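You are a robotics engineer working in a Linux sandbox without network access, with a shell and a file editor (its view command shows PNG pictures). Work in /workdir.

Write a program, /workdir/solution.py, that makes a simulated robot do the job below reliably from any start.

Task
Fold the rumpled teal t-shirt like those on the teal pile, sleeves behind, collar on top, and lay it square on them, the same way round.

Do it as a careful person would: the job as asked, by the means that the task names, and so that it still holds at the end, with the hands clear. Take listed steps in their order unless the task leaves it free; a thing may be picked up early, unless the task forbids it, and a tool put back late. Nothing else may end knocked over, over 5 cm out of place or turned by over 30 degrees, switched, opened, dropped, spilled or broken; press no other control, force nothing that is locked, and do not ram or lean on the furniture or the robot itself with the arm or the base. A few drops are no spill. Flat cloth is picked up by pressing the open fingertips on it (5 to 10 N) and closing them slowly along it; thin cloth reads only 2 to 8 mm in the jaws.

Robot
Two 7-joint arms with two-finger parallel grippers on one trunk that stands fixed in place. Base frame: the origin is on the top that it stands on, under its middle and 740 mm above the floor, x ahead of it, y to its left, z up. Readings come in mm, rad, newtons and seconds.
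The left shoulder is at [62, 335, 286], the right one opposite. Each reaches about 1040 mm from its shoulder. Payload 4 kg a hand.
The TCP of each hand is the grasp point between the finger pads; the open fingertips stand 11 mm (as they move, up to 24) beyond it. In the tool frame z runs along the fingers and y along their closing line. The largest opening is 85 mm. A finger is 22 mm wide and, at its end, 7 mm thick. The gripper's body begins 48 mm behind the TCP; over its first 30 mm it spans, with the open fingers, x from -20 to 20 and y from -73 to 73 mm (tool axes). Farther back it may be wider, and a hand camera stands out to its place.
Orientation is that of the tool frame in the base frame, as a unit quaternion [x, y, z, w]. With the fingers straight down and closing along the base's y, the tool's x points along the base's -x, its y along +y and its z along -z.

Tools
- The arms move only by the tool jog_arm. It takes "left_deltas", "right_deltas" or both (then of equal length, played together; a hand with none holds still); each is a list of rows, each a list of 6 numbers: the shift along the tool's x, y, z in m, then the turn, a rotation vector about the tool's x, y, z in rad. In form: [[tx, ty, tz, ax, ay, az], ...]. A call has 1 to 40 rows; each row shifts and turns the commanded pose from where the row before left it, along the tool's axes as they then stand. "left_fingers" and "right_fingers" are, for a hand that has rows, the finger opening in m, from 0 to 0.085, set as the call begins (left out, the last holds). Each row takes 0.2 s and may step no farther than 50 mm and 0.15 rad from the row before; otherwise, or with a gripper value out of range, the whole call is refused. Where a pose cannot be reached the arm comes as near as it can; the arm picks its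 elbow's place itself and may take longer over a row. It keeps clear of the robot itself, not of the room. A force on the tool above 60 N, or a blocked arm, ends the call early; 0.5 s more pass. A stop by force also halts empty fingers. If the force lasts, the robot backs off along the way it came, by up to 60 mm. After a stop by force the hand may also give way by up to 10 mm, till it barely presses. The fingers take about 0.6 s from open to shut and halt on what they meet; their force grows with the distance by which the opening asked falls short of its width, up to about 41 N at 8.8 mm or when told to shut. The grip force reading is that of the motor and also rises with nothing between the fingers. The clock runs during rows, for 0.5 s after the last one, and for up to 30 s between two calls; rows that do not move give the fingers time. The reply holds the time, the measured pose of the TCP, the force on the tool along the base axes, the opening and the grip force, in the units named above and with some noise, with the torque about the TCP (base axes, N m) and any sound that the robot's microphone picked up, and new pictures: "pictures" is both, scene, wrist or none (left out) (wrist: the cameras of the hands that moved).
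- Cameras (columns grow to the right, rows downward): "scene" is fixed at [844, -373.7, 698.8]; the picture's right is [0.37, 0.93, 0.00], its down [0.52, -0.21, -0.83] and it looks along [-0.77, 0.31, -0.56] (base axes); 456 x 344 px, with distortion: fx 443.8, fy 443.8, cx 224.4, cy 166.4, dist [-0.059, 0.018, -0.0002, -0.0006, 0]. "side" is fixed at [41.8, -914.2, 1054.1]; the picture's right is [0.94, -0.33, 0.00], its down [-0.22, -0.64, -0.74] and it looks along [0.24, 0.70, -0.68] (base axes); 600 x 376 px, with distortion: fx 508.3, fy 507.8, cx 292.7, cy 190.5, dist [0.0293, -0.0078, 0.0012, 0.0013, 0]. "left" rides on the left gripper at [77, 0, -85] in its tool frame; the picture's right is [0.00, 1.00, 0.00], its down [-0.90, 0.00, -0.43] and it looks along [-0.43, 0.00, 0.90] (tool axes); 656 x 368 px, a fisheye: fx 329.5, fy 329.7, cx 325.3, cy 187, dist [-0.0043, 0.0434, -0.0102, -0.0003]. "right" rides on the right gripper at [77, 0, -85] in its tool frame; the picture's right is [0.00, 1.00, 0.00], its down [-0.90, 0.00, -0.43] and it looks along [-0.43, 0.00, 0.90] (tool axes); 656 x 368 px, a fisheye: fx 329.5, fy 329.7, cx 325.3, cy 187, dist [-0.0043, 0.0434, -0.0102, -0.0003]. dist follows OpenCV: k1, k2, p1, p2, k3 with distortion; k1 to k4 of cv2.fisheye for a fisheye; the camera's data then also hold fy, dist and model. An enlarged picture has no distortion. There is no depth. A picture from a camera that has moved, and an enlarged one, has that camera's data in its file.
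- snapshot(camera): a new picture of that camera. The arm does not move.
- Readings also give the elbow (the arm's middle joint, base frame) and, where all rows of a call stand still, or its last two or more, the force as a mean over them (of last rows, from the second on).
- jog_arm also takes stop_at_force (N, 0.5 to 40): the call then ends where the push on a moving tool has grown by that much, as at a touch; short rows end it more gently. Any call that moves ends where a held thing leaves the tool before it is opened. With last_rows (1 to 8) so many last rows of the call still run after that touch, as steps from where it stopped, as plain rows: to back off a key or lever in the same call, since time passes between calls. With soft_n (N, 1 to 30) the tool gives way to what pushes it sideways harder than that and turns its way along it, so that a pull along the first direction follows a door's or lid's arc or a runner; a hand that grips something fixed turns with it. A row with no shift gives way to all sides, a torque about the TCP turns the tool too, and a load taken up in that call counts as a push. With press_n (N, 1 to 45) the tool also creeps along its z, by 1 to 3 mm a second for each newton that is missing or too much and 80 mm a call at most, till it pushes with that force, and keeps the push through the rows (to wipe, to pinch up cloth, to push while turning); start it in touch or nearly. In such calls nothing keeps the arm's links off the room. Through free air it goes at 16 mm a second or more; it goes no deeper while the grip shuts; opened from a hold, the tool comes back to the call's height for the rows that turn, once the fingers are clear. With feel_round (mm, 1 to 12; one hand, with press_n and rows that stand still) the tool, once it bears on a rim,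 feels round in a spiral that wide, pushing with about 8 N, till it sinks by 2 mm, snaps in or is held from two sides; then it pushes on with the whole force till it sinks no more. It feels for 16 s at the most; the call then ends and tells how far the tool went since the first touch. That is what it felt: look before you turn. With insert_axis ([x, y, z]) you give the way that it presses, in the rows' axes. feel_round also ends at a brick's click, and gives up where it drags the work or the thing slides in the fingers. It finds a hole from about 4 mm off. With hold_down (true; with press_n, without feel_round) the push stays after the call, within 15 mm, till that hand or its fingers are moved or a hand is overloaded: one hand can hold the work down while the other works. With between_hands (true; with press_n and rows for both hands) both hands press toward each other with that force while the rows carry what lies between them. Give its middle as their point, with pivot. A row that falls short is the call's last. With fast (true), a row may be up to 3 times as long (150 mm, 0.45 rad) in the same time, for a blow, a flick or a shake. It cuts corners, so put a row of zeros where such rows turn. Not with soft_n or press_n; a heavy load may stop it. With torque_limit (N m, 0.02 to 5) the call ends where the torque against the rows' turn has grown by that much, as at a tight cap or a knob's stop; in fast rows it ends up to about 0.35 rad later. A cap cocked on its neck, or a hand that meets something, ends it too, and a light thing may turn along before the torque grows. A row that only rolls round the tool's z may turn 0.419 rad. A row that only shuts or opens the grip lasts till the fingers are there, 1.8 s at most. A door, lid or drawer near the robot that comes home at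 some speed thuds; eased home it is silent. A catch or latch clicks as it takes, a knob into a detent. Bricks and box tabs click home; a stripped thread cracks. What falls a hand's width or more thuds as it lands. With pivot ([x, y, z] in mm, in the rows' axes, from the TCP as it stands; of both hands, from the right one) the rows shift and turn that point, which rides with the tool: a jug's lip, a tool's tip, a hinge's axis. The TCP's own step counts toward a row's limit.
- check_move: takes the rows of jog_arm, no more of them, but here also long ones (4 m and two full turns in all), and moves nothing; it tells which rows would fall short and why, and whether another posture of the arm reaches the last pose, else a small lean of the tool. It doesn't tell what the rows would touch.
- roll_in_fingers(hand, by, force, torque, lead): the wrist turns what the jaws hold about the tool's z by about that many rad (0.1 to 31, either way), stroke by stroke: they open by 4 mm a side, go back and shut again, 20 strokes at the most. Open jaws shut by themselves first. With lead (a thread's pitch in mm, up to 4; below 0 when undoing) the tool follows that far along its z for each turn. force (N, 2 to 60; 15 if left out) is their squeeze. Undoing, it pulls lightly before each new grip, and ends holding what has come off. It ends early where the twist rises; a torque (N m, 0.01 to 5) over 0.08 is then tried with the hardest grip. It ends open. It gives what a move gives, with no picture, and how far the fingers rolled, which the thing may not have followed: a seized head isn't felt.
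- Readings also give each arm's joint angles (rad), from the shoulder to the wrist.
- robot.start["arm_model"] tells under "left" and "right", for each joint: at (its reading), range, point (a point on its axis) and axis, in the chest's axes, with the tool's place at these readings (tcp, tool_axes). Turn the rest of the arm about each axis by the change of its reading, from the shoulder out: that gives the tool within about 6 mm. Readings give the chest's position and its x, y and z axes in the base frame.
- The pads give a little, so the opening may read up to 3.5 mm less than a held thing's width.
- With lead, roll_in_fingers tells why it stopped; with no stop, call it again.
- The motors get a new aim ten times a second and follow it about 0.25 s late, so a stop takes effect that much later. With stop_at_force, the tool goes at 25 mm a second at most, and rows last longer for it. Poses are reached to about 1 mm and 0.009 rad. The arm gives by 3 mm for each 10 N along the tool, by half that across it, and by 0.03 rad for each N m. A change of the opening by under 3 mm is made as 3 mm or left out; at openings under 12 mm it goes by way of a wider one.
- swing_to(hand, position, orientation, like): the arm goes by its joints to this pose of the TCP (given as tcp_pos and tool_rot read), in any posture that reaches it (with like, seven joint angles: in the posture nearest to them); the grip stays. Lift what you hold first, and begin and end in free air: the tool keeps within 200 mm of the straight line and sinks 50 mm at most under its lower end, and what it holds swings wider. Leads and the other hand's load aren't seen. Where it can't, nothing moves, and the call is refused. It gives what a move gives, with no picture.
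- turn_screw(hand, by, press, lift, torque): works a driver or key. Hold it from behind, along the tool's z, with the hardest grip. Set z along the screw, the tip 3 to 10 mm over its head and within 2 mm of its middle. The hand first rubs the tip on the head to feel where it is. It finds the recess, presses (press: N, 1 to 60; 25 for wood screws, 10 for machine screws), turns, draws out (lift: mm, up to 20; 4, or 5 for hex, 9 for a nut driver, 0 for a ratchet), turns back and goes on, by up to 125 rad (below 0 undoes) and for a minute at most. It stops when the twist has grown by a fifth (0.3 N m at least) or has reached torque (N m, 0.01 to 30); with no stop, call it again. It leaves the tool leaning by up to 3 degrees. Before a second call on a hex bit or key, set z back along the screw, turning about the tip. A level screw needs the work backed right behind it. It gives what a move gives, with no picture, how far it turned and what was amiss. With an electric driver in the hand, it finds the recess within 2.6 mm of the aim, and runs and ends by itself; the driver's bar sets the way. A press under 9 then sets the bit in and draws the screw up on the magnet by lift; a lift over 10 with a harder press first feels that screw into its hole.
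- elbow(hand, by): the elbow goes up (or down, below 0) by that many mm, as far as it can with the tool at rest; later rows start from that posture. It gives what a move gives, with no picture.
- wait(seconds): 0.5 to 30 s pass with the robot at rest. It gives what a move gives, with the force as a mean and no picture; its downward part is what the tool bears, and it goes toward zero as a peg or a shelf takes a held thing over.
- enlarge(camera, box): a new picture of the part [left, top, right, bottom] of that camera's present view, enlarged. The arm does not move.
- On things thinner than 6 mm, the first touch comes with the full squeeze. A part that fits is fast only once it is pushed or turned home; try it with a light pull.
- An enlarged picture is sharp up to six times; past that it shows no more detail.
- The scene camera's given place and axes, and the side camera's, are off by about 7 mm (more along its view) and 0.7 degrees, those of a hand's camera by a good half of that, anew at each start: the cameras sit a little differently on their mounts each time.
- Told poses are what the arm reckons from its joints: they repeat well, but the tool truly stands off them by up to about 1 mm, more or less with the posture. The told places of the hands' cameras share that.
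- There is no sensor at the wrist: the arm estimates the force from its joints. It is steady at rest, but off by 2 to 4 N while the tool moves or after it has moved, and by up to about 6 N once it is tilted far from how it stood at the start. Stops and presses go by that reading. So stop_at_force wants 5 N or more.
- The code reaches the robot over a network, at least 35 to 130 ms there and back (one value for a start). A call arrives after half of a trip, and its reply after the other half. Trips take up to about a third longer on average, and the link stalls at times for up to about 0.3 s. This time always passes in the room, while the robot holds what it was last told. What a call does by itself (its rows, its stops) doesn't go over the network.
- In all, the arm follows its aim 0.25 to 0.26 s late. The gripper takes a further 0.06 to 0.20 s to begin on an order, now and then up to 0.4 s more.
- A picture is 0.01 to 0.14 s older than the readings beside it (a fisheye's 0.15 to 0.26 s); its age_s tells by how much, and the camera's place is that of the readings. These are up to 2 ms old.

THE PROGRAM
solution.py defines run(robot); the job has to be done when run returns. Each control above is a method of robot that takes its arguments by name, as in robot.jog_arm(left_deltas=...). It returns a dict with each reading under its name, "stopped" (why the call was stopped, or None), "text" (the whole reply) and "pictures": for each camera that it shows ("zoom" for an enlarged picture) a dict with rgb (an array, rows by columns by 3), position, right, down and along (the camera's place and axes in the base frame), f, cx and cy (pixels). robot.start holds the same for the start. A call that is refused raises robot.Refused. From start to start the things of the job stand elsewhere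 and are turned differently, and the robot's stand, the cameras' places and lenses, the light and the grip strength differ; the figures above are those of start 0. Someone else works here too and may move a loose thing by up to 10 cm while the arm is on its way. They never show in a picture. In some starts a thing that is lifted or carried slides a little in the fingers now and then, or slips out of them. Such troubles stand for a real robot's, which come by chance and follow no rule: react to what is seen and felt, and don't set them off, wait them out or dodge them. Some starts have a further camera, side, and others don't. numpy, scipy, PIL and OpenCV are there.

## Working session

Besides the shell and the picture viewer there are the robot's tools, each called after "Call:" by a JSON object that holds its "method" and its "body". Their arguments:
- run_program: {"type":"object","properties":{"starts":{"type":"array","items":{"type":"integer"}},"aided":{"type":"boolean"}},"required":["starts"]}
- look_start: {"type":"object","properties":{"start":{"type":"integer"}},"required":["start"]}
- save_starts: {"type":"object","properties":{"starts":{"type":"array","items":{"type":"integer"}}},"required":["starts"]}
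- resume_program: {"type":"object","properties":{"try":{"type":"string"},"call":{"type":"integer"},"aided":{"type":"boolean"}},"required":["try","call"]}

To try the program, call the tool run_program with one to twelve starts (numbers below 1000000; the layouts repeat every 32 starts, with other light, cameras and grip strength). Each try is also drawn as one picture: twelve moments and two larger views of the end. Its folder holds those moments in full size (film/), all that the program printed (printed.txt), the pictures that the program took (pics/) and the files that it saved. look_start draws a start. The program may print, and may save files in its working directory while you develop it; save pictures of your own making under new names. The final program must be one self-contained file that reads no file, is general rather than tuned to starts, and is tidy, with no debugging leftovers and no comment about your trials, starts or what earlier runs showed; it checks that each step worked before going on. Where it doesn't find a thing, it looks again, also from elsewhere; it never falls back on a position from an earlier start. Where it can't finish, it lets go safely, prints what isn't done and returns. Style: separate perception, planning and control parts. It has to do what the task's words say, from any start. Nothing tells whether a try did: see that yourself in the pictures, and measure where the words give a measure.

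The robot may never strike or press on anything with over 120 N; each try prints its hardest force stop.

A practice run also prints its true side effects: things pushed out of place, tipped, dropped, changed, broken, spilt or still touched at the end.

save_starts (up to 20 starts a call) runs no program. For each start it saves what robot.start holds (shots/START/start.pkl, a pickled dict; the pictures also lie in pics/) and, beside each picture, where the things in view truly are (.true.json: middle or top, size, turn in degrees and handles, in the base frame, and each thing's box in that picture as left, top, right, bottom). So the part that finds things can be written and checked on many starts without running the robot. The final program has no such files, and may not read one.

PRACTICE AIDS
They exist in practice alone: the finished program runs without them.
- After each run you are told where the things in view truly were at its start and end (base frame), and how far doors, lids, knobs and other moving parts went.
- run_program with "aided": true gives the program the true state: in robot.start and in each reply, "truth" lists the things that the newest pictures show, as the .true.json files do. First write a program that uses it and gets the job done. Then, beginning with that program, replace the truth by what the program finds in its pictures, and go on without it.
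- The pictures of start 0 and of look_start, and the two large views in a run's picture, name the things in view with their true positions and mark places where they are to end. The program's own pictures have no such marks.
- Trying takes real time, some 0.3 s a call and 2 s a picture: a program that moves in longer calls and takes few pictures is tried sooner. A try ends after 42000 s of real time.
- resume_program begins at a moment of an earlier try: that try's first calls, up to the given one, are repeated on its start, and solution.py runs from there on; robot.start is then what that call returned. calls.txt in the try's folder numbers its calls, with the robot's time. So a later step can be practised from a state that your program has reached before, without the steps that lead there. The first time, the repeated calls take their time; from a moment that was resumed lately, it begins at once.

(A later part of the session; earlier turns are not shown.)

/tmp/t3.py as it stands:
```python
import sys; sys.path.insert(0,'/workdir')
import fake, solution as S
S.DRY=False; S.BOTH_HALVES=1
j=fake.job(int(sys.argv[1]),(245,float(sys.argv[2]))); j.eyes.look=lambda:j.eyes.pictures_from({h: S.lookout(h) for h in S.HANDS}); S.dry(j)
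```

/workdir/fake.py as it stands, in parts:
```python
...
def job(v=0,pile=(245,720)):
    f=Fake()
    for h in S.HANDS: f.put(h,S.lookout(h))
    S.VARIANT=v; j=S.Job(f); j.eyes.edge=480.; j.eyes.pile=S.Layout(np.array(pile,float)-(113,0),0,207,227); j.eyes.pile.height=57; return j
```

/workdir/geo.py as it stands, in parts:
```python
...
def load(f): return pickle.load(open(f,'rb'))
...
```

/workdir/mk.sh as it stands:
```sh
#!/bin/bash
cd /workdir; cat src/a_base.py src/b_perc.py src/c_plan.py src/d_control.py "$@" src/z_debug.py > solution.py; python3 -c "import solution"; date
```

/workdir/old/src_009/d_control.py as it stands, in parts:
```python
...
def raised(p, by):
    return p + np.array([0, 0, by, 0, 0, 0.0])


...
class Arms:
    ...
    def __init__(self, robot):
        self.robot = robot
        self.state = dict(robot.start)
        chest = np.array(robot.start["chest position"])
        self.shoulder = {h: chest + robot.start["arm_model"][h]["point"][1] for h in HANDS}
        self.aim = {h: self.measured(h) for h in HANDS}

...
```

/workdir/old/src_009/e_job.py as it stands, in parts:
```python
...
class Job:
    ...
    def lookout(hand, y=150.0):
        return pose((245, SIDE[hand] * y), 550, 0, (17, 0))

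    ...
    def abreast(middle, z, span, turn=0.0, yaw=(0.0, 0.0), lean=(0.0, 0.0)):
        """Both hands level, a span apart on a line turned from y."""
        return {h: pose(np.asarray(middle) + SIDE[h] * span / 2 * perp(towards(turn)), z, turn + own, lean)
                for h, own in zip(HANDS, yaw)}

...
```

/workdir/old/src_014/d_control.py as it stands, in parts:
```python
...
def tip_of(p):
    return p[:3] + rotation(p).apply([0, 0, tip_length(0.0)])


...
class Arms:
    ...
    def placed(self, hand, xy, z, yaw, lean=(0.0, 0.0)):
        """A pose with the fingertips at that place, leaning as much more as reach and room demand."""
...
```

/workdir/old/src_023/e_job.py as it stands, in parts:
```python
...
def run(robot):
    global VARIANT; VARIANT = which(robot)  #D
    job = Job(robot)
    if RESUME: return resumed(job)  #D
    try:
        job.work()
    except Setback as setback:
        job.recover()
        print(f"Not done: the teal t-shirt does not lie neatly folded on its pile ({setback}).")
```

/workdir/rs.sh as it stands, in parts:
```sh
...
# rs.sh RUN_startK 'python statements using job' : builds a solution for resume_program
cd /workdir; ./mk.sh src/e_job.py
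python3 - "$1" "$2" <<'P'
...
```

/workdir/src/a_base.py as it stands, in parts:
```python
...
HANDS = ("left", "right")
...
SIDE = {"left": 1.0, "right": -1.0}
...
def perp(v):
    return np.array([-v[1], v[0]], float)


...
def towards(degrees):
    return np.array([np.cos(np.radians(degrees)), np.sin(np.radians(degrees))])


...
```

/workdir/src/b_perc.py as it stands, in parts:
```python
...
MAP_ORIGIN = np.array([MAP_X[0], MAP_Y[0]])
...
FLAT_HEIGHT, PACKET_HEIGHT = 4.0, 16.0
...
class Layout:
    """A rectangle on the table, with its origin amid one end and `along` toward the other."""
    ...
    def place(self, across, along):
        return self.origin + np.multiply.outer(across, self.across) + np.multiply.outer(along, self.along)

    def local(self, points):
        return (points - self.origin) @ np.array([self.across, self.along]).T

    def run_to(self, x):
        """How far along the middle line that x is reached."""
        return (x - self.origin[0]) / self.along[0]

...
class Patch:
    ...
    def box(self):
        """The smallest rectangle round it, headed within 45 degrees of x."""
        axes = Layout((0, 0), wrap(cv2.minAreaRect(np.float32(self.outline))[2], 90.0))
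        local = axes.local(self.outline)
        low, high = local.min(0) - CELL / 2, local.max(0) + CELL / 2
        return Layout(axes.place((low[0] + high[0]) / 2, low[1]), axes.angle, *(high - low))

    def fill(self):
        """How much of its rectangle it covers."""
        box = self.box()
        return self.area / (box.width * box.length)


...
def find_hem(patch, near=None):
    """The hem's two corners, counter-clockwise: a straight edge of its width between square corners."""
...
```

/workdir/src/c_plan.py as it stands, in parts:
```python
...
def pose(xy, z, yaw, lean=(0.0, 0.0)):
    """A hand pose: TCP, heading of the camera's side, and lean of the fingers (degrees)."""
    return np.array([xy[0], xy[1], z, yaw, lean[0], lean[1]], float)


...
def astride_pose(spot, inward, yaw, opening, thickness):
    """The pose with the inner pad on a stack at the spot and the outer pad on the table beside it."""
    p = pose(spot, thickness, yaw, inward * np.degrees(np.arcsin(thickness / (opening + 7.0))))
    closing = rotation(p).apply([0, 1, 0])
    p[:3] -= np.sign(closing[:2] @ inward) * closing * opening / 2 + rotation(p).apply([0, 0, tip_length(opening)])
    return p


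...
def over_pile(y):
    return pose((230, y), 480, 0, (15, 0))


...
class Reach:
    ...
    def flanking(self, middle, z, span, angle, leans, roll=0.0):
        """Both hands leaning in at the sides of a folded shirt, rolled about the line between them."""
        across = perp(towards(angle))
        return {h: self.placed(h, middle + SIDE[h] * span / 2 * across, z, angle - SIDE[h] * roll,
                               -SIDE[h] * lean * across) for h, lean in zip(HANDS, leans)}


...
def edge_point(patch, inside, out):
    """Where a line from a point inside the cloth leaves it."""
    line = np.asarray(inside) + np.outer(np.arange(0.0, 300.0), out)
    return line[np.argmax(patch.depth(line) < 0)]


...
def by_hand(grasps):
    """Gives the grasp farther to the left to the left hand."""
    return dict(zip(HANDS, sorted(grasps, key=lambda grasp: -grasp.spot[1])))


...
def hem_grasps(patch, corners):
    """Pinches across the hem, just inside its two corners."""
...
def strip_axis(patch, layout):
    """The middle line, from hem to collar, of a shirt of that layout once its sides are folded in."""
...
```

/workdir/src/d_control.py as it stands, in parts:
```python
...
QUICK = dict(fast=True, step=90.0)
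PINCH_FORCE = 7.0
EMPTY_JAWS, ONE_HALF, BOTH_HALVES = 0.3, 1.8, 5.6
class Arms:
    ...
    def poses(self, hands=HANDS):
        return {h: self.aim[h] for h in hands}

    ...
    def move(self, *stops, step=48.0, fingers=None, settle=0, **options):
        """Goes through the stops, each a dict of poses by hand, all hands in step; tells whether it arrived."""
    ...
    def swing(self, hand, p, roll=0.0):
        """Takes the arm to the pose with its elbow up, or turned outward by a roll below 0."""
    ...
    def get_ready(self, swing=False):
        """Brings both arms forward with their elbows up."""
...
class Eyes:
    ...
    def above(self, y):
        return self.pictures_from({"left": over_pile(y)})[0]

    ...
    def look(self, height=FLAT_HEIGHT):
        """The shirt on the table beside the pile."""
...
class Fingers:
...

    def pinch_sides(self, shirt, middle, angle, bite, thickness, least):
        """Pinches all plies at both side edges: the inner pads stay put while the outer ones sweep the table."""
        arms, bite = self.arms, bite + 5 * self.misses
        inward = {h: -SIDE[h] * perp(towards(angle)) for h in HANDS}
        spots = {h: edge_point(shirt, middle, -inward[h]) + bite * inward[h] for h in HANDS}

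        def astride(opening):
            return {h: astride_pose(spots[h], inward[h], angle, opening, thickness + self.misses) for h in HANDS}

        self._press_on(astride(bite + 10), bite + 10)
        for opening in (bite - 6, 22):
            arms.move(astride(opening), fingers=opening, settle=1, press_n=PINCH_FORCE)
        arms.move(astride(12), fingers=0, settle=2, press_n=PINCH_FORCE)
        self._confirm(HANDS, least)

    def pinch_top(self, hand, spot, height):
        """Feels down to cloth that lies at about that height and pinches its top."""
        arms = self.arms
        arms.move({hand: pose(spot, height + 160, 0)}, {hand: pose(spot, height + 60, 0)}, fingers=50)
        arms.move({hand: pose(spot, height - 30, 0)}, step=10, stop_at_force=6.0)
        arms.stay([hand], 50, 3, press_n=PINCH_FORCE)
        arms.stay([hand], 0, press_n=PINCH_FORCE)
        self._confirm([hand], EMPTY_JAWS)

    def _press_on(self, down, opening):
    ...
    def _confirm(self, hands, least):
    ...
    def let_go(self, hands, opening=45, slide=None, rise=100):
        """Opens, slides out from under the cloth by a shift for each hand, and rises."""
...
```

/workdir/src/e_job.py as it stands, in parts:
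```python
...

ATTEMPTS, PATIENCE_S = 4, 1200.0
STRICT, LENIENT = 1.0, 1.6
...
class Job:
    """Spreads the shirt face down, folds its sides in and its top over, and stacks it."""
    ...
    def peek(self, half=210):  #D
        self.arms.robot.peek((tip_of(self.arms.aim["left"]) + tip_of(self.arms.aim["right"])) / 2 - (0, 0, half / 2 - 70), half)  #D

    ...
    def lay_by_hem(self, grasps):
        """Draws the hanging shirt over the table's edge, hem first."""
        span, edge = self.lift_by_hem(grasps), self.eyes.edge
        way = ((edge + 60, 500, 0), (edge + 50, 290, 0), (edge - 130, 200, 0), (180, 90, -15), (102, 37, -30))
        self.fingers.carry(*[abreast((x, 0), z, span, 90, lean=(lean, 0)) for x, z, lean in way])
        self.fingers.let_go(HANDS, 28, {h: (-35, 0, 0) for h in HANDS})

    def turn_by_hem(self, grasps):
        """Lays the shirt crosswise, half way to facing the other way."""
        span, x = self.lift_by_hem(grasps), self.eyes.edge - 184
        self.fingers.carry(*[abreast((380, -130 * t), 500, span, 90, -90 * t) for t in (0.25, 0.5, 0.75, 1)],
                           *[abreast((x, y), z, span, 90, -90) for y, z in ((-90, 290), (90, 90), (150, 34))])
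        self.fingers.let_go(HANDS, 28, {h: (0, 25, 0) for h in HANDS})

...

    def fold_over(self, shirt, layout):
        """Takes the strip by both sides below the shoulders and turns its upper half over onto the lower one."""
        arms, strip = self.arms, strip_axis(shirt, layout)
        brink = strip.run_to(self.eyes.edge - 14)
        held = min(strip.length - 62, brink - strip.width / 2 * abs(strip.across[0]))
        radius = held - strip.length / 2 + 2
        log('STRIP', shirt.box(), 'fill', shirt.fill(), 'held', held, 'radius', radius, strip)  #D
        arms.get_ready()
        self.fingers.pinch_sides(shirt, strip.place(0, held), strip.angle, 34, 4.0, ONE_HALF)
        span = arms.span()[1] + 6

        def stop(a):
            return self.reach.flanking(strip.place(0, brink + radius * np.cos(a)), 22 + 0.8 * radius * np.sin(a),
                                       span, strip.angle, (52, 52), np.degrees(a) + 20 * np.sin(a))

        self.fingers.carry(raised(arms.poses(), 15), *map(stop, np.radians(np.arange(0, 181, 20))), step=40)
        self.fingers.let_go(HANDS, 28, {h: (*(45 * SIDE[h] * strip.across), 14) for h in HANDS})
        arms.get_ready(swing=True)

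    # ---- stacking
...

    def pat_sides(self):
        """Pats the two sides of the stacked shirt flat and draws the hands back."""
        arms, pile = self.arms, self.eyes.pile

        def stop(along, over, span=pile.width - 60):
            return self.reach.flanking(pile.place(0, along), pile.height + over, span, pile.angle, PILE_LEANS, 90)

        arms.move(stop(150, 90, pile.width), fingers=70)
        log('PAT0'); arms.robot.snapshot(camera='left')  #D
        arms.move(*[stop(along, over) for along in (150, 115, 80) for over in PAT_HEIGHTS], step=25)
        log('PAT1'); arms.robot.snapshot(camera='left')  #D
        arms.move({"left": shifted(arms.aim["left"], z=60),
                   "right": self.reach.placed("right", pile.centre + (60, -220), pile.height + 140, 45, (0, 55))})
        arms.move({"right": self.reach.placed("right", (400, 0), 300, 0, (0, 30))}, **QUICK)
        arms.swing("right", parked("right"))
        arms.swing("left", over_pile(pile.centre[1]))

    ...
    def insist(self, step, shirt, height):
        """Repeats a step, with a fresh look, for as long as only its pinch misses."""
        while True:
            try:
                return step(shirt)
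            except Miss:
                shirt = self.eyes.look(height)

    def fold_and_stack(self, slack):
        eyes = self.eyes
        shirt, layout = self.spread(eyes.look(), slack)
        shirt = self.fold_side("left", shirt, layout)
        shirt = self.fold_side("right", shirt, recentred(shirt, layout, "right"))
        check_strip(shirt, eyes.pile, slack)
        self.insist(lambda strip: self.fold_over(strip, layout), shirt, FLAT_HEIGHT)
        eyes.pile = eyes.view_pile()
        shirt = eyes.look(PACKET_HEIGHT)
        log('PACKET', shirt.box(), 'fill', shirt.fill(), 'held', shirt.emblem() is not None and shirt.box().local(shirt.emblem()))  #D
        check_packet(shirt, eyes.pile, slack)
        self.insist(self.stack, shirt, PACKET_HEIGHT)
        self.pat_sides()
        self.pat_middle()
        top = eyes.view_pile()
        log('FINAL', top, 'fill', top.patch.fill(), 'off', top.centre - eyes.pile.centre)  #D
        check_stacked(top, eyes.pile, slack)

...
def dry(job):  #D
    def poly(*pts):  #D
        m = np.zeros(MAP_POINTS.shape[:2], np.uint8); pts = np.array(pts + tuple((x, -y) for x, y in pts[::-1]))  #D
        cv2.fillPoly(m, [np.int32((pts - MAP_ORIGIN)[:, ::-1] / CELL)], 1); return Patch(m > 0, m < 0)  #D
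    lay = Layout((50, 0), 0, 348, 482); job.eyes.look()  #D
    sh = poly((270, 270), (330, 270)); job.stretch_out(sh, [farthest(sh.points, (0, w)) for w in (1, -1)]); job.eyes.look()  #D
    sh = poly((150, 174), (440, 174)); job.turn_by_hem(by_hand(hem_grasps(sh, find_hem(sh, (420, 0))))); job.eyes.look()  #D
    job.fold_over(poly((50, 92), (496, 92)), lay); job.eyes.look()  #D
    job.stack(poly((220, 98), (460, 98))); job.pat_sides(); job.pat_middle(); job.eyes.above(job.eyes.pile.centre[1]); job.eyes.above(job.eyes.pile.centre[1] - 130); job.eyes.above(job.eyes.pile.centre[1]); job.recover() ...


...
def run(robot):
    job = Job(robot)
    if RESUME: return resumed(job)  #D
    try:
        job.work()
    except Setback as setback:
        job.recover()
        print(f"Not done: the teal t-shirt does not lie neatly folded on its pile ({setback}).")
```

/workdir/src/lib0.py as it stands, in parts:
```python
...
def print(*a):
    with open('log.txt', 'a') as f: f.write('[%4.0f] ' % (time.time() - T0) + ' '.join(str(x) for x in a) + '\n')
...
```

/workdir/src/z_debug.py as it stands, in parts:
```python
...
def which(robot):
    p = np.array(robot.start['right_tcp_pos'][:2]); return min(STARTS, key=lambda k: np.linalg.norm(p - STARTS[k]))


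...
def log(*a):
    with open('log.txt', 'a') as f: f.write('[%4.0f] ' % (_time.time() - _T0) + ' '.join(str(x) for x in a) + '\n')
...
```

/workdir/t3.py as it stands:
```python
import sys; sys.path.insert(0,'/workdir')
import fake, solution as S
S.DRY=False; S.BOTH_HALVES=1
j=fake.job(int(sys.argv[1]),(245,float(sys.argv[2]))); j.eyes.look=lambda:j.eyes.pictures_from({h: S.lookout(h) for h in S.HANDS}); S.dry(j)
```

View /workdir/v/b.jpg

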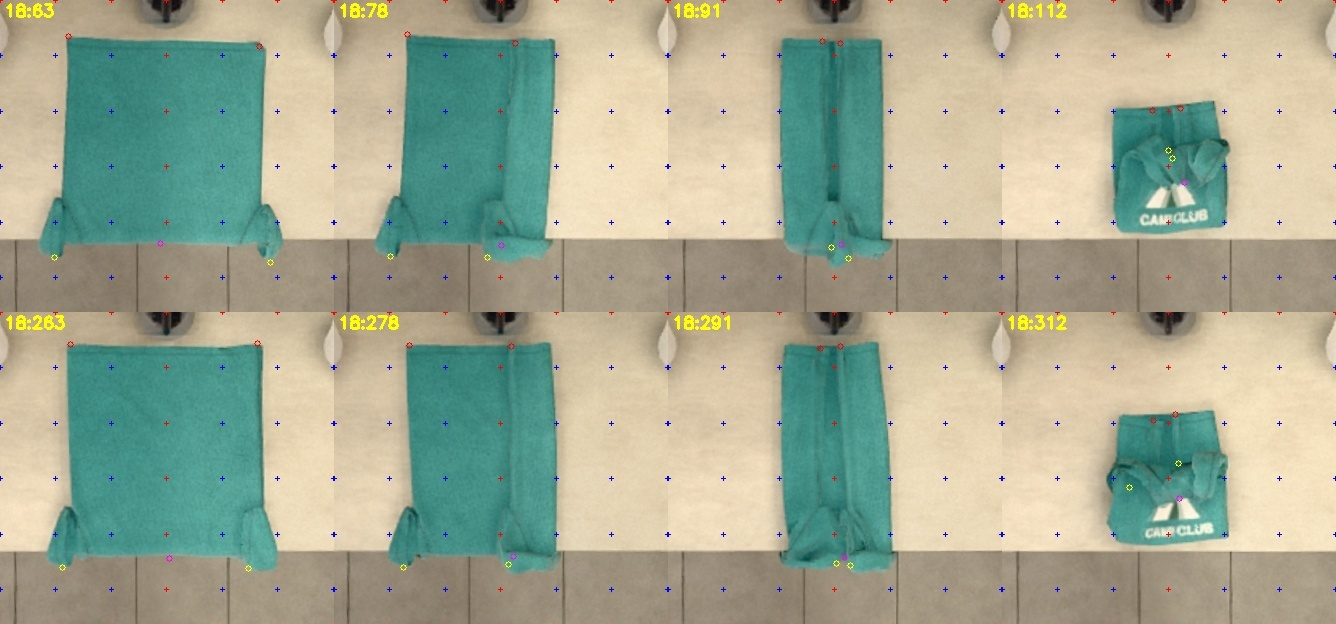

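View /workdir/v/a.jpg

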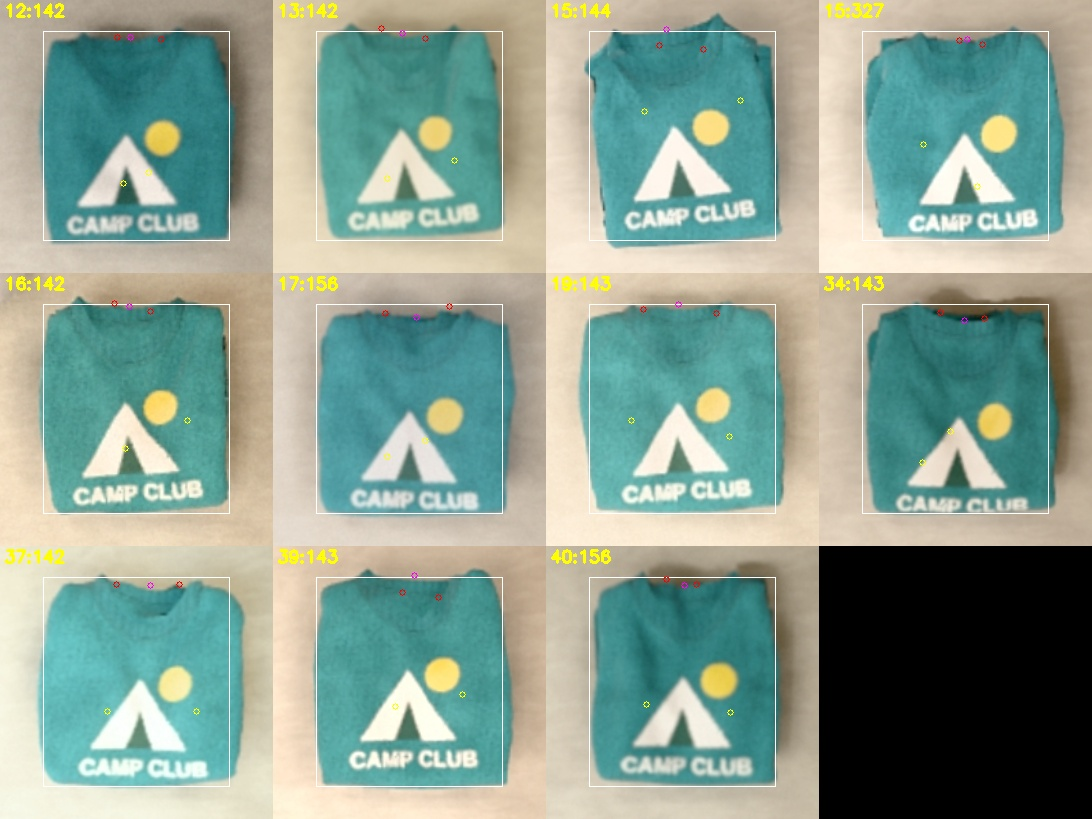

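```bash
cd /workdir && cp -r src old/src_024 && python3 - <<'E'
import pickle,numpy as np
s=pickle.load(open('shots/14/start.pkl','rb'))
for h in ('left','right'): print(np.degrees(s['arm_model'][h]['range']).round().tolist())
p='src/d_control.py'; s=open(p).read()
old=s[s.index('    def pinch_sides('):s.index('    def pinch_top(')]
new='''    def pinch_edges(self, shirt, inside, outward, yaw, bite, thickness, least):
        """Pinches all plies at the edge outward of a point: the inner pad stays put, the outer one sweeps the table."""
        arms, bite = self.arms, bite + 5 * self.misses
        spots = {h: edge_point(shirt, inside, out) - bite * out for h, out in outward.items()}

        def astride(opening):
            return {h: astride_pose(spots[h], -out, yaw, opening, thickness + self.misses) for h, out in outward.items()}

        self._press_on(astride(bite + 10), bite + 10)
        for opening in (*range(bite - 6, 27, -16), 22):
            arms.move(astride(opening), fingers=opening, settle=1, press_n=PINCH_FORCE)
        arms.move(astride(12), fingers=0, settle=2, press_n=PINCH_FORCE)
        self._confirm(outward, least)

    def pinch_sides(self, shirt, middle, angle, *grip):
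        self.pinch_edges(shirt, middle, {h: SIDE[h] * perp(towards(angle)) for h in HANDS}, angle, *grip)

'''
s=s.replace(old,new); open(p,'w').write(s)
p='src/e_job.py'; s=open(p).read()
old=s[s.index('    def fold_over('):s.index('        span = arms.span()[1] + 6')]
new='''    def take_strip(self, shirt, strip):
        """Pinches the strip's sides as near its shoulders as they lie on the table; returns how far from the hem."""
        held = min(strip.length - 62, strip.run_to(self.eyes.edge - 14) - strip.width / 2 * abs(strip.across[0]))
        log('TAKE', shirt.box(), 'held', held, strip)  #D
        self.arms.get_ready()
        self.fingers.pinch_sides(shirt, strip.place(0, held), strip.angle, 34, 4.0, ONE_HALF)
        return held

    def draw_in(self, shirt, strip):
        """Pulls the strip's overhanging top onto the table; returns the axis of that top part."""
        arms, held = self.arms, self.take_strip(shirt, strip)
        pull, span = strip.length - 56 - held, arms.span()[1] + 6
        self.fingers.carry(raised(arms.poses(), 10), *[self.reach.flanking(strip.place(0, along), 20, span, strip.angle, (45, 45))
                                                       for along in (held, held - pull)], step=25)
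        self.peek()  #D
        self.fingers.let_go(HANDS, 28, {h: (*(45 * SIDE[h] * strip.across), 14) for h in HANDS})
        return Layout(strip.place(0, -pull), strip.angle, strip.width, strip.length)

    def fold_over(self, shirt, strip):
        """Takes the strip by both sides below the shoulders and turns its upper half over onto the lower one."""
        arms, brink = self.arms, strip.run_to(self.eyes.edge - 14)
        radius = self.take_strip(shirt, strip) - strip.length / 2 + 2
'''
s=s.replace(old,new)
s=s.replace('''        self.insist(lambda strip: self.fold_over(strip, layout), shirt, FLAT_HEIGHT)
''','''        strip = strip_axis(shirt, layout)
        log('STRIP', shirt.box(), 'fill', shirt.fill(), 'held', strip)  #D
        if strip.length - strip.run_to(eyes.edge) > 64:
            strip = self.insist(lambda seen: self.draw_in(seen, strip), shirt, FLAT_HEIGHT)
            shirt = eyes.look()
            log('DRAWN IN')  #D
        self.insist(lambda seen: self.fold_over(seen, strip), shirt, FLAT_HEIGHT)
''')
s=s.replace('''    def pat_sides(self):''','''    def stack_singly(self, shirt):
        """Carries the packet by its collar end in the left hand and draws it onto the pile."""
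        arms, carry, packet, pile = self.arms, self.fingers.carry, shirt.box(), self.eyes.pile
        bite, tilt = (48, 66)[VARIANT % 2], (0, 30, 55, 80)[VARIANT // 2 % 4]
        log('SINGLE', bite, tilt)  #D
        arms.get_ready()
        arms.move({"right": lookout("right", 560)}, **QUICK)
        self.fingers.pinch_edges(shirt, packet.centre, {"left": -packet.along}, packet.angle + 90, bite, 8.0, ONE_HALF)
        held = tip_of(arms.aim["left"])[:2]
        goal = pile.place(*packet.local(held) + (0, (pile.length - packet.length) / 2))

        def stop(place, over, lean=tilt, angle=pile.angle):
            return {"left": self.reach.placed("left", place, pile.height + over, angle + 90, lean * towards(angle))}

        carry(raised(arms.poses(["left"]), 25), stop(held + (20, 0), 100 - pile.height, tilt / 2, packet.angle),
              stop(held + (130, 0), 225), step=35, settle=2)
        arms.robot.peek(tip_of(arms.aim["left"]) - (0, 0, 90), 190)  #D
        carry(stop(goal + 200 * pile.along, 225), stop(goal + 150 * pile.along, 225, min(tilt, 60)), step=35, settle=2)
        way = ((138, 172), (80, 115), (38, 58), (22, 31), (0, 24))
        carry(*[stop(goal + ahead * pile.along, over, 45) for ahead, over in way], step=25)
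        self.fingers.let_go(["left"], 27, {"left": (*(-50 * pile.along), 14)}, rise=60)
        arms.swing("left", over_pile(pile.centre[1]))
        self.eyes.above(pile.centre[1]); log('PUT')  #D

    def pat_sides(self):''')
s=s.replace('''        self.insist(self.stack, shirt, PACKET_HEIGHT)
        self.pat_sides()
''','''        self.insist(self.stack_singly, shirt, PACKET_HEIGHT)
''')
s=s.replace("ATTEMPTS, PATIENCE_S = 4,","ATTEMPTS, PATIENCE_S = 1,")
s=s.replace("    job = Job(robot)\n","    global VARIANT; VARIANT = which(robot)  #D\n    job = Job(robot)\n")
s=s.replace("job.fold_over(poly((50, 92), (496, 92)), lay); job.eyes.look()","sh = poly((50, 92), (496, 92)); job.fold_over(sh, job.draw_in(sh, strip_axis(sh, lay))); job.eyes.look(); job.stack_singly(poly((220, 98), (460, 98)))")
open(p,'w').write(s)
E
./mk.sh src/e_job.py; cat fake.py; for v in 0 7; do python3 t3.py $v 617 2>&1 | sed -n '45,64p' | cut -c1-160; done
```

```text
[[-175.0, 175.0], [-126.0, 126.0], [-175.0, 175.0], [2.0, 145.0], [-175.0, 175.0], [-117.0, 117.0], [-175.0, 175.0]]
[[-175.0, 175.0], [-126.0, 126.0], [-175.0, 175.0], [2.0, 145.0], [-175.0, 175.0], [-117.0, 117.0], [-175.0, 175.0]]
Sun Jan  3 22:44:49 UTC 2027
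"""Kinematic stand-in: checks that the rows are legal and reachable."""
import numpy as np, pickle, solution as S
from scipy.spatial.transform import Rotation as Rot
from kin import Kin, d as START
class Fake:
    class Refused(Exception): pass
    def __init__(s):
        s.start=dict(START); s.st=dict(START); s.K={h:Kin(h) for h in S.HANDS}; s.q={h:np.array(START[h+'_joint angles']) for h in S.HANDS}; s.n=0; s.t=0
        s.st['stopped']=None; s.st['text']=''
    def put(s,h,p):
        b=np.radians(S.heading(p[:2]-[62,S.SIDE[h]*335]))
        best=min((s.K[h].ik(p[:3],S.rotation(p).as_matrix(),[sg*b,0.5,0,1.5,0,1.2,0],200) for sg in(1,-1)),key=lambda r:r[1]*100+abs(r[0][2])+abs(r[0][4]))
        s.q[h]=best[0]; s.st[h+'_tcp_pos']=p[:3].copy(); s.st[h+'_tool_rot']=S.rotation(p).as_quat(); s.start=dict(s.st)
    def swing_to(s,hand,position,orientation,like):
        s.q[hand],_=s.K[hand].ik(np.array(position),Rot.from_quat(orientation).as_matrix(),like,200); s.st[hand+'_tcp_pos']=np.array(position); s.st[hand+'_tool_rot']=np.array(orientation); s.st[hand+'_joint angles']=s.q[hand]; return dict(s.st)
    def elbow(s,hand,by):
        q=s.q[hand].copy(); q[0]-=q[2]; q[2]=0; s.q[hand],_=s.K[hand].ik(s.st[hand+'_tcp_pos'],Rot.from_quat(s.st[hand+'_tool_rot']).as_matrix(),q,200); return dict(s.st)
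    def snapshot(s,camera): return {'pictures':{camera:START['pictures'].get(camera)}}
    def peek(s,p,h): pass
    def links(s,h):
        a,B,P,_=s.K[h].fk(s.q[h],True)
        pts=[np.c_[np.linspace(P[1],P[3],8),np.full(8,46)],np.c_[np.linspace(P[3],P[5],7),np.full(7,44)],np.c_[a+S.HAND_BALLS[:,:3]@B.T,S.HAND_BALLS[:,3]]]
        return np.vstack(pts)
    def jog_arm(s,**k):
        s.n+=1; bad={}; gap=1e9; pole=1e9
        hs=[h for h in S.HANDS if h+'_deltas' in k]; m=3 if k.get('fast') else 1
        rows=len(k[hs[0]+'_deltas']); s.t+=0.2*rows+0.6
        for i in range(rows):
            for h in hs:
                r=np.array(k[h+'_deltas'][i]); assert np.linalg.norm(r[:3])<=0.05*m and np.linalg.norm(r[3:])<=0.15*m,r
                R=Rot.from_quat(s.st[h+'_tool_rot']); p=s.st[h+'_tcp_pos']+R.apply(r[:3]*1000); R=R*Rot.from_rotvec(r[3:])
                s.st[h+'_tcp_pos']=p; s.st[h+'_tool_rot']=R.as_quat()
                s.q[h],e=s.K[h].ik(p,R.as_matrix(),s.q[h])
                if e>0.01: bad.setdefault(h,[]).append((i,p.round().tolist(),round(e,2)))
            A,B=s.links('left'),s.links('right')
            gap=min(gap,(np.linalg.norm(A[:,None,:3]-B[None,:,:3],axis=-1)-A[:,None,3]-B[None,:,3]).min())
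            C=np.vstack([A,B]); pole=min(pole,(np.linalg.norm(C[:,:2]-[-20,0],axis=1)-35-C[:,3]).min())
        for h in hs:
            s.st[h+'_joint angles']=s.q[h]
            if h+'_fingers' in k: s.st[h+'_grip_width']=max(k[h+'_fingers']*1000,3)
        print(s.n,'rows',rows,*[f"{h[0]} {s.st[h+'_tcp_pos'].round()} q{np.degrees(s.q[h]).round().astype(int)}" for h in hs],'gap %.0f pole %.0f'%(gap,pole),{h:(len(b),b[0],b[-1]) for h,b in bad.items()} or '')
        return dict(s.st)
S.log=lambda *a:None
def job(v=0,pile=(245,720)):
    f=Fake()
    for h in S.HANDS: f.put(h,S.lookout(h))
    S.VARIANT=v; j=S.Job(f); j.eyes.edge=480.; j.eyes.pile=S.Layout(np.array(pile,float)-(113,0),0,207,227); j.eyes.pile.height=57; return j
45 rows 3 l [235.  -0.  28.] q[  75   35   10  124    2   18 -159] gap 264 pole 97 
46 rows 3 l [235.  -0.  28.] q[  75   35   10  124    2   18 -159] gap 264 pole 97 
47 rows 2 l [242.   0.  26.] q[  78   36   13  124    4   17 -161] gap 262 pole 83 
48 rows 2 l [249.   0.  28.] q[  89   38   23  126    6   13 -167] gap 252 pole 34 
49 rows 4 l [250.   0.  27.] q[ 105   43   36  129    7    9 -175] gap 240 pole -31 
50 rows 14 l [390.   0. 306.] q[  52   22   11   79   -4   79 -131] gap 243 pole -11 
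51 rows 22 l [316. 617. 306.] q[-11  13  47  95 -10  76 -30] gap 404 pole 205 
52 rows 17 l [149. 617.  98.] q[-80  45  49 133 -66  79  93] gap 574 pole 258 
53 rows 1 l [149. 617.  98.] q[-80  45  49 133 -66  79  93] gap 574 pole 258 
54 rows 4 l [ 99. 617. 172.] q[-83  35  56 126 -52  87  83] gap 574 pole 258 
55 rows 3 l [230. 617. 480.] q[-71  -1   2  77 -14  99  70] gap 575 pole 254 
56 rows 6 l [440. 200. 320.] q[-23  22 -60  88  19  81 -38] r [ 440. -200.  320.] q[ 19  13   1  89   0  78 -19] gap 276 pole 188 
57 rows 4 l [286.  85. 114.] q[ 36  19  -7 128  -7  28 -36] r [286. -85. 114.] q[ 35  19  -8 128  -6  28 -38] gap 60 pole 219 
58 rows 3 l [286.  85.  29.] q[ 36  33  -8 133  -8   9 -34] r [286. -85.  29.] q[ 36  33  -8 133  -6   9 -36] gap 61 pole 219 
59 rows 3 l [286.  85.  29.] q[ 36  33  -8 133  -8   9 -34] r [286. -85.  29.] q[ 36  33  -8 133  -6   9 -36] gap 61 pole 219 
60 rows 2 l [286.  79.  27.] q[ 32  34 -12 134  -9   6 -32] r [286. -79.  27.] q[ 31  34 -12 134  -7   6 -35] gap 52 pole 218 
61 rows 2 l [286.  73.  28.] q[ 21  36 -22 137  -9  -1 -29] r [286. -73.  28.] q[ 21  36 -22 137  -6  -1 -31] gap 53 pole 220 
62 rows 4 l [286.  72.  27.] q[  6  42 -33 139  -4  -7 -25] r [286. -72.  27.] q[  6  42 -33 139  -2  -7 -28] gap 59 pole 223 
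63 rows 12 l [382.  74. 281.] q[-35  22 -68 109  -8  49 -23] r [378. -83. 272.] q[-55  57 -90 125   4  24 -23] gap 65 pole 226 
64 rows 21 l [329. 688. 281.] q[-85  52 -61  59  19 107  35] r [325. 531. 272.] q[ 57  58 -26  51  -9  17 -54] gap 113 pole 173 
45 rows 3 l [245.  -0.  23.] q[  72   37   10  122   -2   19 -152] gap 271 pole 108 
46 rows 3 l [245.  -0.  23.] q[  72   37   10  122   -2   19 -152] gap 271 pole 108 
47 rows 2 l [252.   0.  23.] q[  73   37   11  123   -1   18 -153] gap 271 pole 103 
48 rows 2 l [259.   0.  26.] q[  75   37   14  123    0   17 -154] gap 269 pole 91 
49 rows 2 l [265.   0.  28.] q[  82   37   20  124    1   15 -158] gap 262 pole 63 
50 rows 2 l [267.   0.  28.] q[  87   38   24  125    2   13 -160] gap 257 pole 40 
51 rows 4 l [268.   0.  27.] q[ 102   43   36  128    2    8 -168] gap 244 pole -31 
52 rows 12 l [385.   0. 286.] q[ 136   74   91  130    7    7 -175] gap 239 pole -65 
53 rows 23 l [313. 617. 294.] q[  78  -13  175  129  115  -70 -131] gap 273 pole -41 {'left': (14, (2, [381.0, 103.0, 286.0], np.float64(0.04)), (15, [363.0, 54
54 rows 13 l [167. 617.  98.] q[  61  -36  175  133  126  -48 -105] gap 574 pole 260 
55 rows 1 l [167. 617.  98.] q[  61  -36  175  133  126  -48 -105] gap 576 pole 262 
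56 rows 4 l [117. 617. 172.] q[  53  -25  175  126  140  -63 -118] gap 576 pole 262 
57 rows 3 l [230. 617. 480.] q[-71  -1   2  77 -14  99  70] gap 575 pole 254 
58 rows 6 l [440. 200. 320.] q[-23  22 -60  88  19  81 -38] r [ 440. -200.  320.] q[ 19  13   1  89   0  78 -19] gap 276 pole 188 
59 rows 4 l [286.  85. 114.] q[ 36  19  -7 128  -7  28 -36] r [286. -85. 114.] q[ 35  19  -8 128  -6  28 -38] gap 60 pole 219 
60 rows 3 l [286.  85.  29.] q[ 36  33  -8 133  -8   9 -34] r [286. -85.  29.] q[ 36  33  -8 133  -6   9 -36] gap 61 pole 219 
61 rows 3 l [286.  85.  29.] q[ 36  33  -8 133  -8   9 -34] r [286. -85.  29.] q[ 36  33  -8 133  -6   9 -36] gap 61 pole 219 
62 rows 2 l [286.  79.  27.] q[ 32  34 -12 134  -9   6 -32] r [286. -79.  27.] q[ 31  34 -12 134  -7   6 -35] gap 52 pole 218 
63 rows 2 l [286.  73.  28.] q[ 21  36 -22 137  -9  -1 -29] r [286. -73.  28.] q[ 21  36 -22 137  -6  -1 -31] gap 53 pole 220 
64 rows 4 l [286.  72.  27.] q[  6  42 -33 139  -4  -7 -25] r [286. -72.  27.] q[  6  42 -33 139  -2  -7 -28] gap 59 pole 223 
```

```bash
cd /workdir && python3 - <<'E'
p='src/e_job.py'; s=open(p).read()
s=s.replace("abreast((x, 0), z, span, 90, lean=(lean, 0))","abreast((x, -80 * (edge > 460)), z, span, 90, lean=(lean, 0))")
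s=s.replace('''        self.insist(self.stack_singly, shirt, PACKET_HEIGHT)
''','''        if eyes.edge > 460:
            self.insist(self.stack_singly, shirt, PACKET_HEIGHT)
        else:
            self.insist(self.stack, shirt, PACKET_HEIGHT)
            self.pat_sides()
''')
s=s.replace("(pts - MAP_ORIGIN)","(pts - (0, 80) - MAP_ORIGIN)").replace("lay = Layout((50, 0)","lay = Layout((50, -80)")
s=s.replace("job.turn_by_hem(by_hand(hem_grasps(sh, find_hem(sh, (420, 0)))))","job.lay_by_hem(by_hand(hem_grasps(sh, find_hem(sh, (420, 0)))))")
open(p,'w').write(s)
E
./mk.sh src/e_job.py; for v in 7; do python3 t3.py $v 667 2>&1 | sed -n '15,58p' | cut -c1-190; done
```

```text
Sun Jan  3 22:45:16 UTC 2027
15 rows 1 l [436.  83.  28.] q[ 47  43  21 106 -25  36  79] r [ 436. -244.   28.] q[151 -56 118 120  68  52  16] gap 117 pole 208 
16 rows 14 l [400. 171. 520.] q[ 53   6  34  62  -4 105  69] r [ 400. -171.  520.] q[145 -21  84  63  28 110  41] gap 117 pole 193 
17 rows 22 l [102.  91.  37.] q[ 59  39  11 133 -48  41  86] r [ 102. -251.   37.] q[171 -61 125 143  45  47   0] gap 101 pole 86 
18 rows 1 l [102.  91.  37.] q[ 59  39  11 133 -48  41  86] r [ 102. -251.   37.] q[171 -61 125 143  45  47   0] gap 101 pole 86 
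19 rows 5 l [ 67.  91. 137.] q[ 68  20  16 133 -36  54  66] r [  67. -251.  137.] q[168 -73  82 143  33  73 -32] gap 87 pole 60 
20 rows 9 l [245. 150. 550.] q[ 72 -13   5  76  19 106 -60] r [ 245. -150.  550.] q[119 -18  29  76  32 113 -77] gap 97 pole 74 
21 rows 4 l [440. 200. 320.] q[ 54  15  47  90 -11  79  -6] r [ 440. -200.  320.] q[145 -33  94  91  33  87 -51] gap 205 pole 202 
22 rows 4 l [466.   4. 114.] q[ 35  38  -2  90  -3  49 -35] r [ 466. -164.  114.] q[ 19  30   0 106  -7  43 -14] gap 51 pole 240 
23 rows 3 l [466.   4.  29.] q[ 35  46  -2  94  -4  38 -34] r [ 466. -164.   29.] q[ 19  40  -1 109  -8  29 -12] gap 51 pole 240 
24 rows 3 l [466.   4.  29.] q[ 35  46  -2  94  -4  38 -34] r [ 466. -164.   29.] q[ 19  40  -1 109  -8  29 -12] gap 52 pole 240 
25 rows 2 l [466.  -3.  26.] q[ 34  46  -4  94  -5  36 -33] r [ 466. -157.   26.] q[ 17  41  -3 110  -9  28 -11] gap 41 pole 243 
26 rows 2 l [466.  -6.  26.] q[ 33  46  -5  95  -5  34 -32] r [ 466. -154.   26.] q[ 15  41  -4 110 -10  27  -9] gap 39 pole 246 
27 rows 3 l [466.  -9.  26.] q[ 28  46  -9  97  -8  30 -28] r [ 466. -151.   26.] q[  9  41 -10 111 -13  25  -5] gap 40 pole 253 
28 rows 7 l [454.   6.  37.] q[-17  64 -49 113 -13   7   6] r [ 454. -166.   37.] q[-37  60 -43 115 -21  23  29] gap 41 pole 253 
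29 rows 1 l [454.   6.  37.] q[-17  64 -49 113 -13   7   6] r [ 454. -166.   37.] q[-37  60 -43 115 -21  23  29] gap 128 pole 262 
30 rows 4 l [454.  51. 151.] q[-27  48 -55 113 -16  23   1] r [ 454. -211.  151.] q[-45  44 -46 112 -22  42  24] gap 217 pole 262 
31 rows 3 l [440. 200. 320.] q[ -7  16 -34  88   9  78 -28] r [ 440. -200.  320.] q[ -6  16 -33  88   9  78 -28] gap 243 pole 262 
32 rows 4 l [460.   4. 114.] q[ 36  38  -2  91  -3  49 -35] r [ 460. -164.  114.] q[ 20  30   0 107  -7  42 -14] gap 51 pole 239 
33 rows 3 l [460.   4.  29.] q[ 36  46  -2  95  -4  37 -34] r [ 460. -164.   29.] q[ 19  40  -1 111  -8  29 -13] gap 51 pole 239 
34 rows 3 l [460.   4.  29.] q[ 36  46  -2  95  -4  37 -34] r [ 460. -164.   29.] q[ 19  40  -1 111  -8  29 -13] gap 52 pole 239 
35 rows 2 l [460.  -3.  26.] q[ 34  46  -4  95  -5  35 -33] r [ 460. -157.   26.] q[ 17  40  -3 111  -9  27 -11] gap 41 pole 242 
36 rows 2 l [460.  -6.  26.] q[ 33  46  -5  96  -5  34 -32] r [ 460. -154.   26.] q[ 15  40  -5 111 -10  27 -10] gap 39 pole 245 
37 rows 3 l [460.  -9.  26.] q[ 29  46  -9  98  -7  30 -28] r [ 460. -151.   26.] q[  9  41 -10 112 -13  25  -5] gap 40 pole 252 
38 rows 37 l [285.   6.  39.] q[ -1  55 -33 139  45 -27 120] r [ 286. -166.   38.] q[-52  71 -58 138  49  14 142] gap 41 pole 181 
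39 rows 1 l [285.   6.  39.] q[ -1  55 -33 139  45 -27 120] r [ 286. -166.   38.] q[-52  71 -58 138  49  14 142] gap 128 pole 181 
40 rows 4 l [285.  51. 153.] q[-35  51 -76 139  55   8 103] r [ 286. -211.  152.] q[-70  66 -86 134  30  41 146] gap 218 pole 197 
41 rows 6 l [245. 150. 550.] q[ 35 -14 -17  75  10 103 -48] r [ 245. -150.  550.] q[ 35 -14 -17  75  10 103 -48] gap 181 pole 140 
42 rows 4 l [440. 200. 320.] q[ 25  13   8  89  -2  78 -17] r [ 440. -200.  320.] q[ 25  13   8  89  -2  78 -17] gap 205 pole 202 
43 rows 6 r [ 245. -560.  550.] q[ 14 -19  48  72   6 102  37] gap 339 pole 257 
44 rows 6 l [245. -80. 108.] q[  78   32   13  105   -3   42 -155] gap 211 pole 90 
45 rows 3 l [245. -80.  23.] q[  77   41   11  108   -5   29 -154] gap 201 pole 79 
46 rows 3 l [245. -80.  23.] q[  77   41   11  108   -5   29 -154] gap 201 pole 79 
47 rows 2 l [252. -80.  23.] q[  78   42   13  108   -4   28 -155] gap 200 pole 75 
48 rows 2 l [259. -80.  26.] q[  80   42   15  109   -3   27 -156] gap 198 pole 65 
49 rows 2 l [265. -80.  28.] q[  85   42   19  110   -1   25 -160] gap 190 pole 40 
50 rows 2 l [267. -80.  28.] q[  89   43   23  111    0   24 -163] gap 184 pole 21 
51 rows 4 l [268. -80.  27.] q[ 101   47   33  113    3   20 -171] gap 167 pole -45 
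52 rows 12 l [385. -80. 286.] q[ 133   75   88  115    5   19 -175] gap 161 pole -66 
53 rows 27 l [313. 667. 294.] q[  79  -18  175  121  116  -70 -134] gap 194 pole -72 {'left': (14, (4, [380.0, 90.0, 286.0], np.float64(0.01)), (17, [365.0, 531.0, 286.0], np.float64(0.08)))
54 rows 13 l [167. 667.  98.] q[  64  -38  175  124  127  -51 -112] gap 574 pole 260 
55 rows 1 l [167. 667.  98.] q[  64  -38  175  124  127  -51 -112] gap 576 pole 262 
56 rows 4 l [117. 667. 172.] q[  57  -29  175  118  139  -64 -123] gap 576 pole 262 
57 rows 3 l [230. 667. 480.] q[-76   6  -1  70 -15  99  72] gap 575 pole 258 
58 rows 6 l [440. 200. 320.] q[-22  22 -58  88  19  81 -38] r [ 440. -200.  320.] q[ 19  13   1  89   0  78 -19] gap 276 pole 202 
```

```bash
cd /workdir && python3 - <<'E'
p='src/e_job.py'; s=open(p).read()
old=s[s.index('        bite, tilt = (48, 66)'):s.index('        arms.swing("left", over_pile(pile.centre[1]))\n        self.eyes.above')]
new='''        bite, tilt, final, end = {0: (48, 0, 45, -1), 3: (68, 0, 45, -1), 4: (48, 0, 20, -1), 5: (68, 0, 20, -1), 6: (48, 60, 45, -1), 11: (68, 60, 45, -1), 2: (48, 0, 40, 1), 9: (68, 0, 40, 1), 8: (58, 0, 35, -1)}[VARIANT]
        log('SINGLE', bite, tilt, final, end)  #D
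        arms.get_ready()
        arms.move({"right": lookout("right", 560)}, **QUICK)
        arms.swing("left", pose(packet.centre, 200, packet.angle + 90), -25)
        self.fingers.pinch_edges(shirt, packet.centre, {"left": end * packet.along}, packet.angle + 90, bite, 7.0, ONE_HALF)
        held = tip_of(arms.aim["left"])[:2]
        goal = pile.place(*packet.local(held) + (0, (pile.length - packet.length) / 2))

        def stop(place, over, lean=0, angle=pile.angle):
            return {"left": self.reach.placed("left", place, pile.height + over, angle + 90, -end * lean * towards(angle))}

        carry(raised(arms.poses(["left"]), 25), stop(held - (20 * end, 0), 100 - pile.height, 10, packet.angle),
              stop(held - (130 * end, 0), 225), step=35, settle=2)
        arms.robot.peek(tip_of(arms.aim["left"]) - (0, 0, 90), 190)  #D
        carry(stop((420, 335), 225, tilt), stop((420, goal[1] - 50), 225, tilt), stop(goal - 150 * end * pile.along, 225, tilt), step=35, settle=2)
        way = ((138, 172, 0.3), (80, 115, 0.6), (38, 58, 0.9), (22, 31, 1), (0, 24, 1))
        carry(*[stop(goal - end * ahead * pile.along, over, tilt + t * (final - tilt)) for ahead, over, t in way], step=25)
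        self.fingers.let_go(["left"], 27, {"left": (*(50 * end * pile.along), 14)}, rise=60)
'''
s=s.replace(old,new)
open(p,'w').write(s)
E
./mk.sh src/e_job.py; for v in 3 11 9; do python3 t3.py $v 617 2>&1 | sed -n '50,56p' | cut -c1-190; done
```

```text
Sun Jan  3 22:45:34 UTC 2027
50 rows 2 l [270. -80.  27.] q[  82   42   15  110    8   25 -168] gap 190 pole 55 
51 rows 4 l [272. -80.  27.] q[  94   44   25  112   10   21 -175] gap 173 pole -6 
52 rows 13 l [410. -80. 306.] q[  54   32   10   62   -5   86 -136] gap 177 pole 4 
53 rows 24 l [336. 617. 306.] q[-17  14  38  93  -9  76 -34] gap 361 pole 189 
54 rows 14 l [169. 617.  98.] q[-85  40  36 134 -67  70  88] gap 574 pole 258 
55 rows 1 l [169. 617.  98.] q[-85  40  36 134 -67  70  88] gap 574 pole 258 
56 rows 4 l [119. 617. 172.] q[-88  30  43 128 -52  78  77] gap 573 pole 257 
50 rows 2 l [270. -80.  27.] q[  82   42   15  110    8   25 -168] gap 190 pole 55 
51 rows 4 l [272. -80.  27.] q[  94   44   25  112   10   21 -175] gap 173 pole -6 
52 rows 13 l [410. -80. 306.] q[  54   32   10   62   -5   86 -136] gap 177 pole 4 
53 rows 24 l [315. 617. 294.] q[ 38 -78  63 130  55  42 -81] gap 357 pole 181 
54 rows 13 l [169. 617.  98.] q[ 20 -93  83 135  66  57 -60] gap 578 pole 263 
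55 rows 1 l [169. 617.  98.] q[ 20 -93  83 135  66  57 -60] gap 578 pole 264 
56 rows 4 l [119. 617. 172.] q[ 14 -87  71 128  49  67 -51] gap 578 pole 264 
50 rows 2 l [410. -80.  27.] q[  43   55   -2   74   -9   61 -129] gap 382 pole 221 
51 rows 4 l [408. -80.  27.] q[  40   60   -4   66  -11   71 -127] gap 390 pole 226 
52 rows 13 l [270. -80. 306.] q[  63   21    0   80    0   78 -153] gap 244 pole 146 
53 rows 30 l [155. 617. 306.] q[-24  -1  47 108   1  73 -19] gap 276 pole 160 
54 rows 14 l [320. 617.  99.] q[-12  53  36  87  -2  77 -46] gap 578 pole 263 
55 rows 1 l [320. 617.  99.] q[-12  53  36  87  -2  77 -46] gap 579 pole 263 
56 rows 4 l [370. 617. 173.] q[-12  51  36  73  -1  93 -46] gap 579 pole 263 
```

```bash
cd /workdir && python3 - <<'E'
p='src/e_job.py'; s=open(p).read()
s=s.replace("packet.angle + 90","packet.angle - 90").replace("angle + 90, -end","angle - 90, -end")
s=s.replace('''        log('SINGLE', bite, tilt, final, end)  #D
''','''        log('SINGLE', bite, tilt, final, end)  #D
        pile = Layout((205, -100), 0, 209, 228); pile.height = -7
''')
s=s.replace("stop((420, 335), 225, tilt), stop((420, goal[1] - 50), 225, tilt),","stop((520, 150), 225, tilt), stop((620, -80), 225, tilt),")
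s=s.replace('''        arms.swing("left", over_pile(pile.centre[1]))
        self.eyes.above(pile.centre[1]); log('PUT')  #D
''','''        arms.get_ready(swing=True)
''')
s=s.replace('''            self.insist(self.stack_singly, shirt, PACKET_HEIGHT)
''','''            for _ in range(2):
                self.insist(self.stack_singly, shirt, PACKET_HEIGHT)
                shirt = eyes.look(PACKET_HEIGHT)
                log('PACKET', shirt.box(), 'fill', shirt.fill())
            return
''')
open(p,'w').write(s)
E
./mk.sh src/e_job.py; for v in 3 11 9; do python3 t3.py $v 617 2>&1 | sed -n '50,56p' | cut -c1-190; done
```

```text
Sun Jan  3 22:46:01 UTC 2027
50 rows 2 l [270. -80.  27.] q[ 67  42  -7 109  38  30 -15] gap 188 pole 124 
51 rows 4 l [272. -80.  27.] q[ 78  42   3 112  44  28 -26] gap 173 pole 71 
52 rows 11 l [410. -80. 242.] q[ 37  36 -22  71  13  76  31] gap 170 pole 79 
53 rows 25 l [ 409. -100.  242.] q[ 40  38 -21  67  13  77  30] gap 311 pole 228 
54 rows 14 l [ 243. -100.   34.] q[102  51  11 110  61  43 -60] gap 134 pole -63 
55 rows 1 l [ 243. -100.   34.] q[102  51  11 110  61  43 -60] gap 140 pole -63 
56 rows 4 l [ 193. -100.  108.] q[105  42   6 108  53  54 -52] gap 97 pole -74 
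50 rows 2 l [270. -80.  27.] q[ 67  42  -7 109  38  30 -15] gap 188 pole 124 
51 rows 4 l [272. -80.  27.] q[ 78  42   3 112  44  28 -26] gap 173 pole 71 
52 rows 11 l [410. -80. 242.] q[ 37  36 -22  71  13  76  31] gap 170 pole 79 
53 rows 26 l [ 389. -100.  230.] q[ 82  35   0 107  76  62 -46] gap 155 pole 50 
54 rows 13 l [ 243. -100.   34.] q[ 90  52  -6 109  71  54 -66] gap 134 pole -1 
55 rows 1 l [ 243. -100.   34.] q[ 90  52  -6 109  71  54 -66] gap 140 pole -1 
56 rows 4 l [ 193. -100.  108.] q[ 93  43 -11 108  61  63 -58] gap 97 pole -37 
50 rows 2 l [410. -80.  27.] q[ 30  59 -28  73  15  62  34] gap 355 pole 250 
51 rows 4 l [408. -80.  27.] q[ 28  64 -30  65  12  71  38] gap 364 pole 252 
52 rows 11 l [270. -80. 242.] q[ 43  27 -31  88  14  69  14] gap 203 pole 185 
53 rows 32 l [ 229. -100.  242.] q[ 50  27 -28  88  13  69  10] gap 160 pole 153 
54 rows 14 l [ 394. -100.   35.] q[ 30  76 -30  42   2  94  44] gap 166 pole 175 
55 rows 1 l [ 394. -100.   35.] q[ 30  76 -30  42   2  94  44] gap 381 pole 251 
56 rows 4 l [ 444. -100.  109.] q[ 28  72 -31  35   1 101  45] gap 394 pole 252 
```

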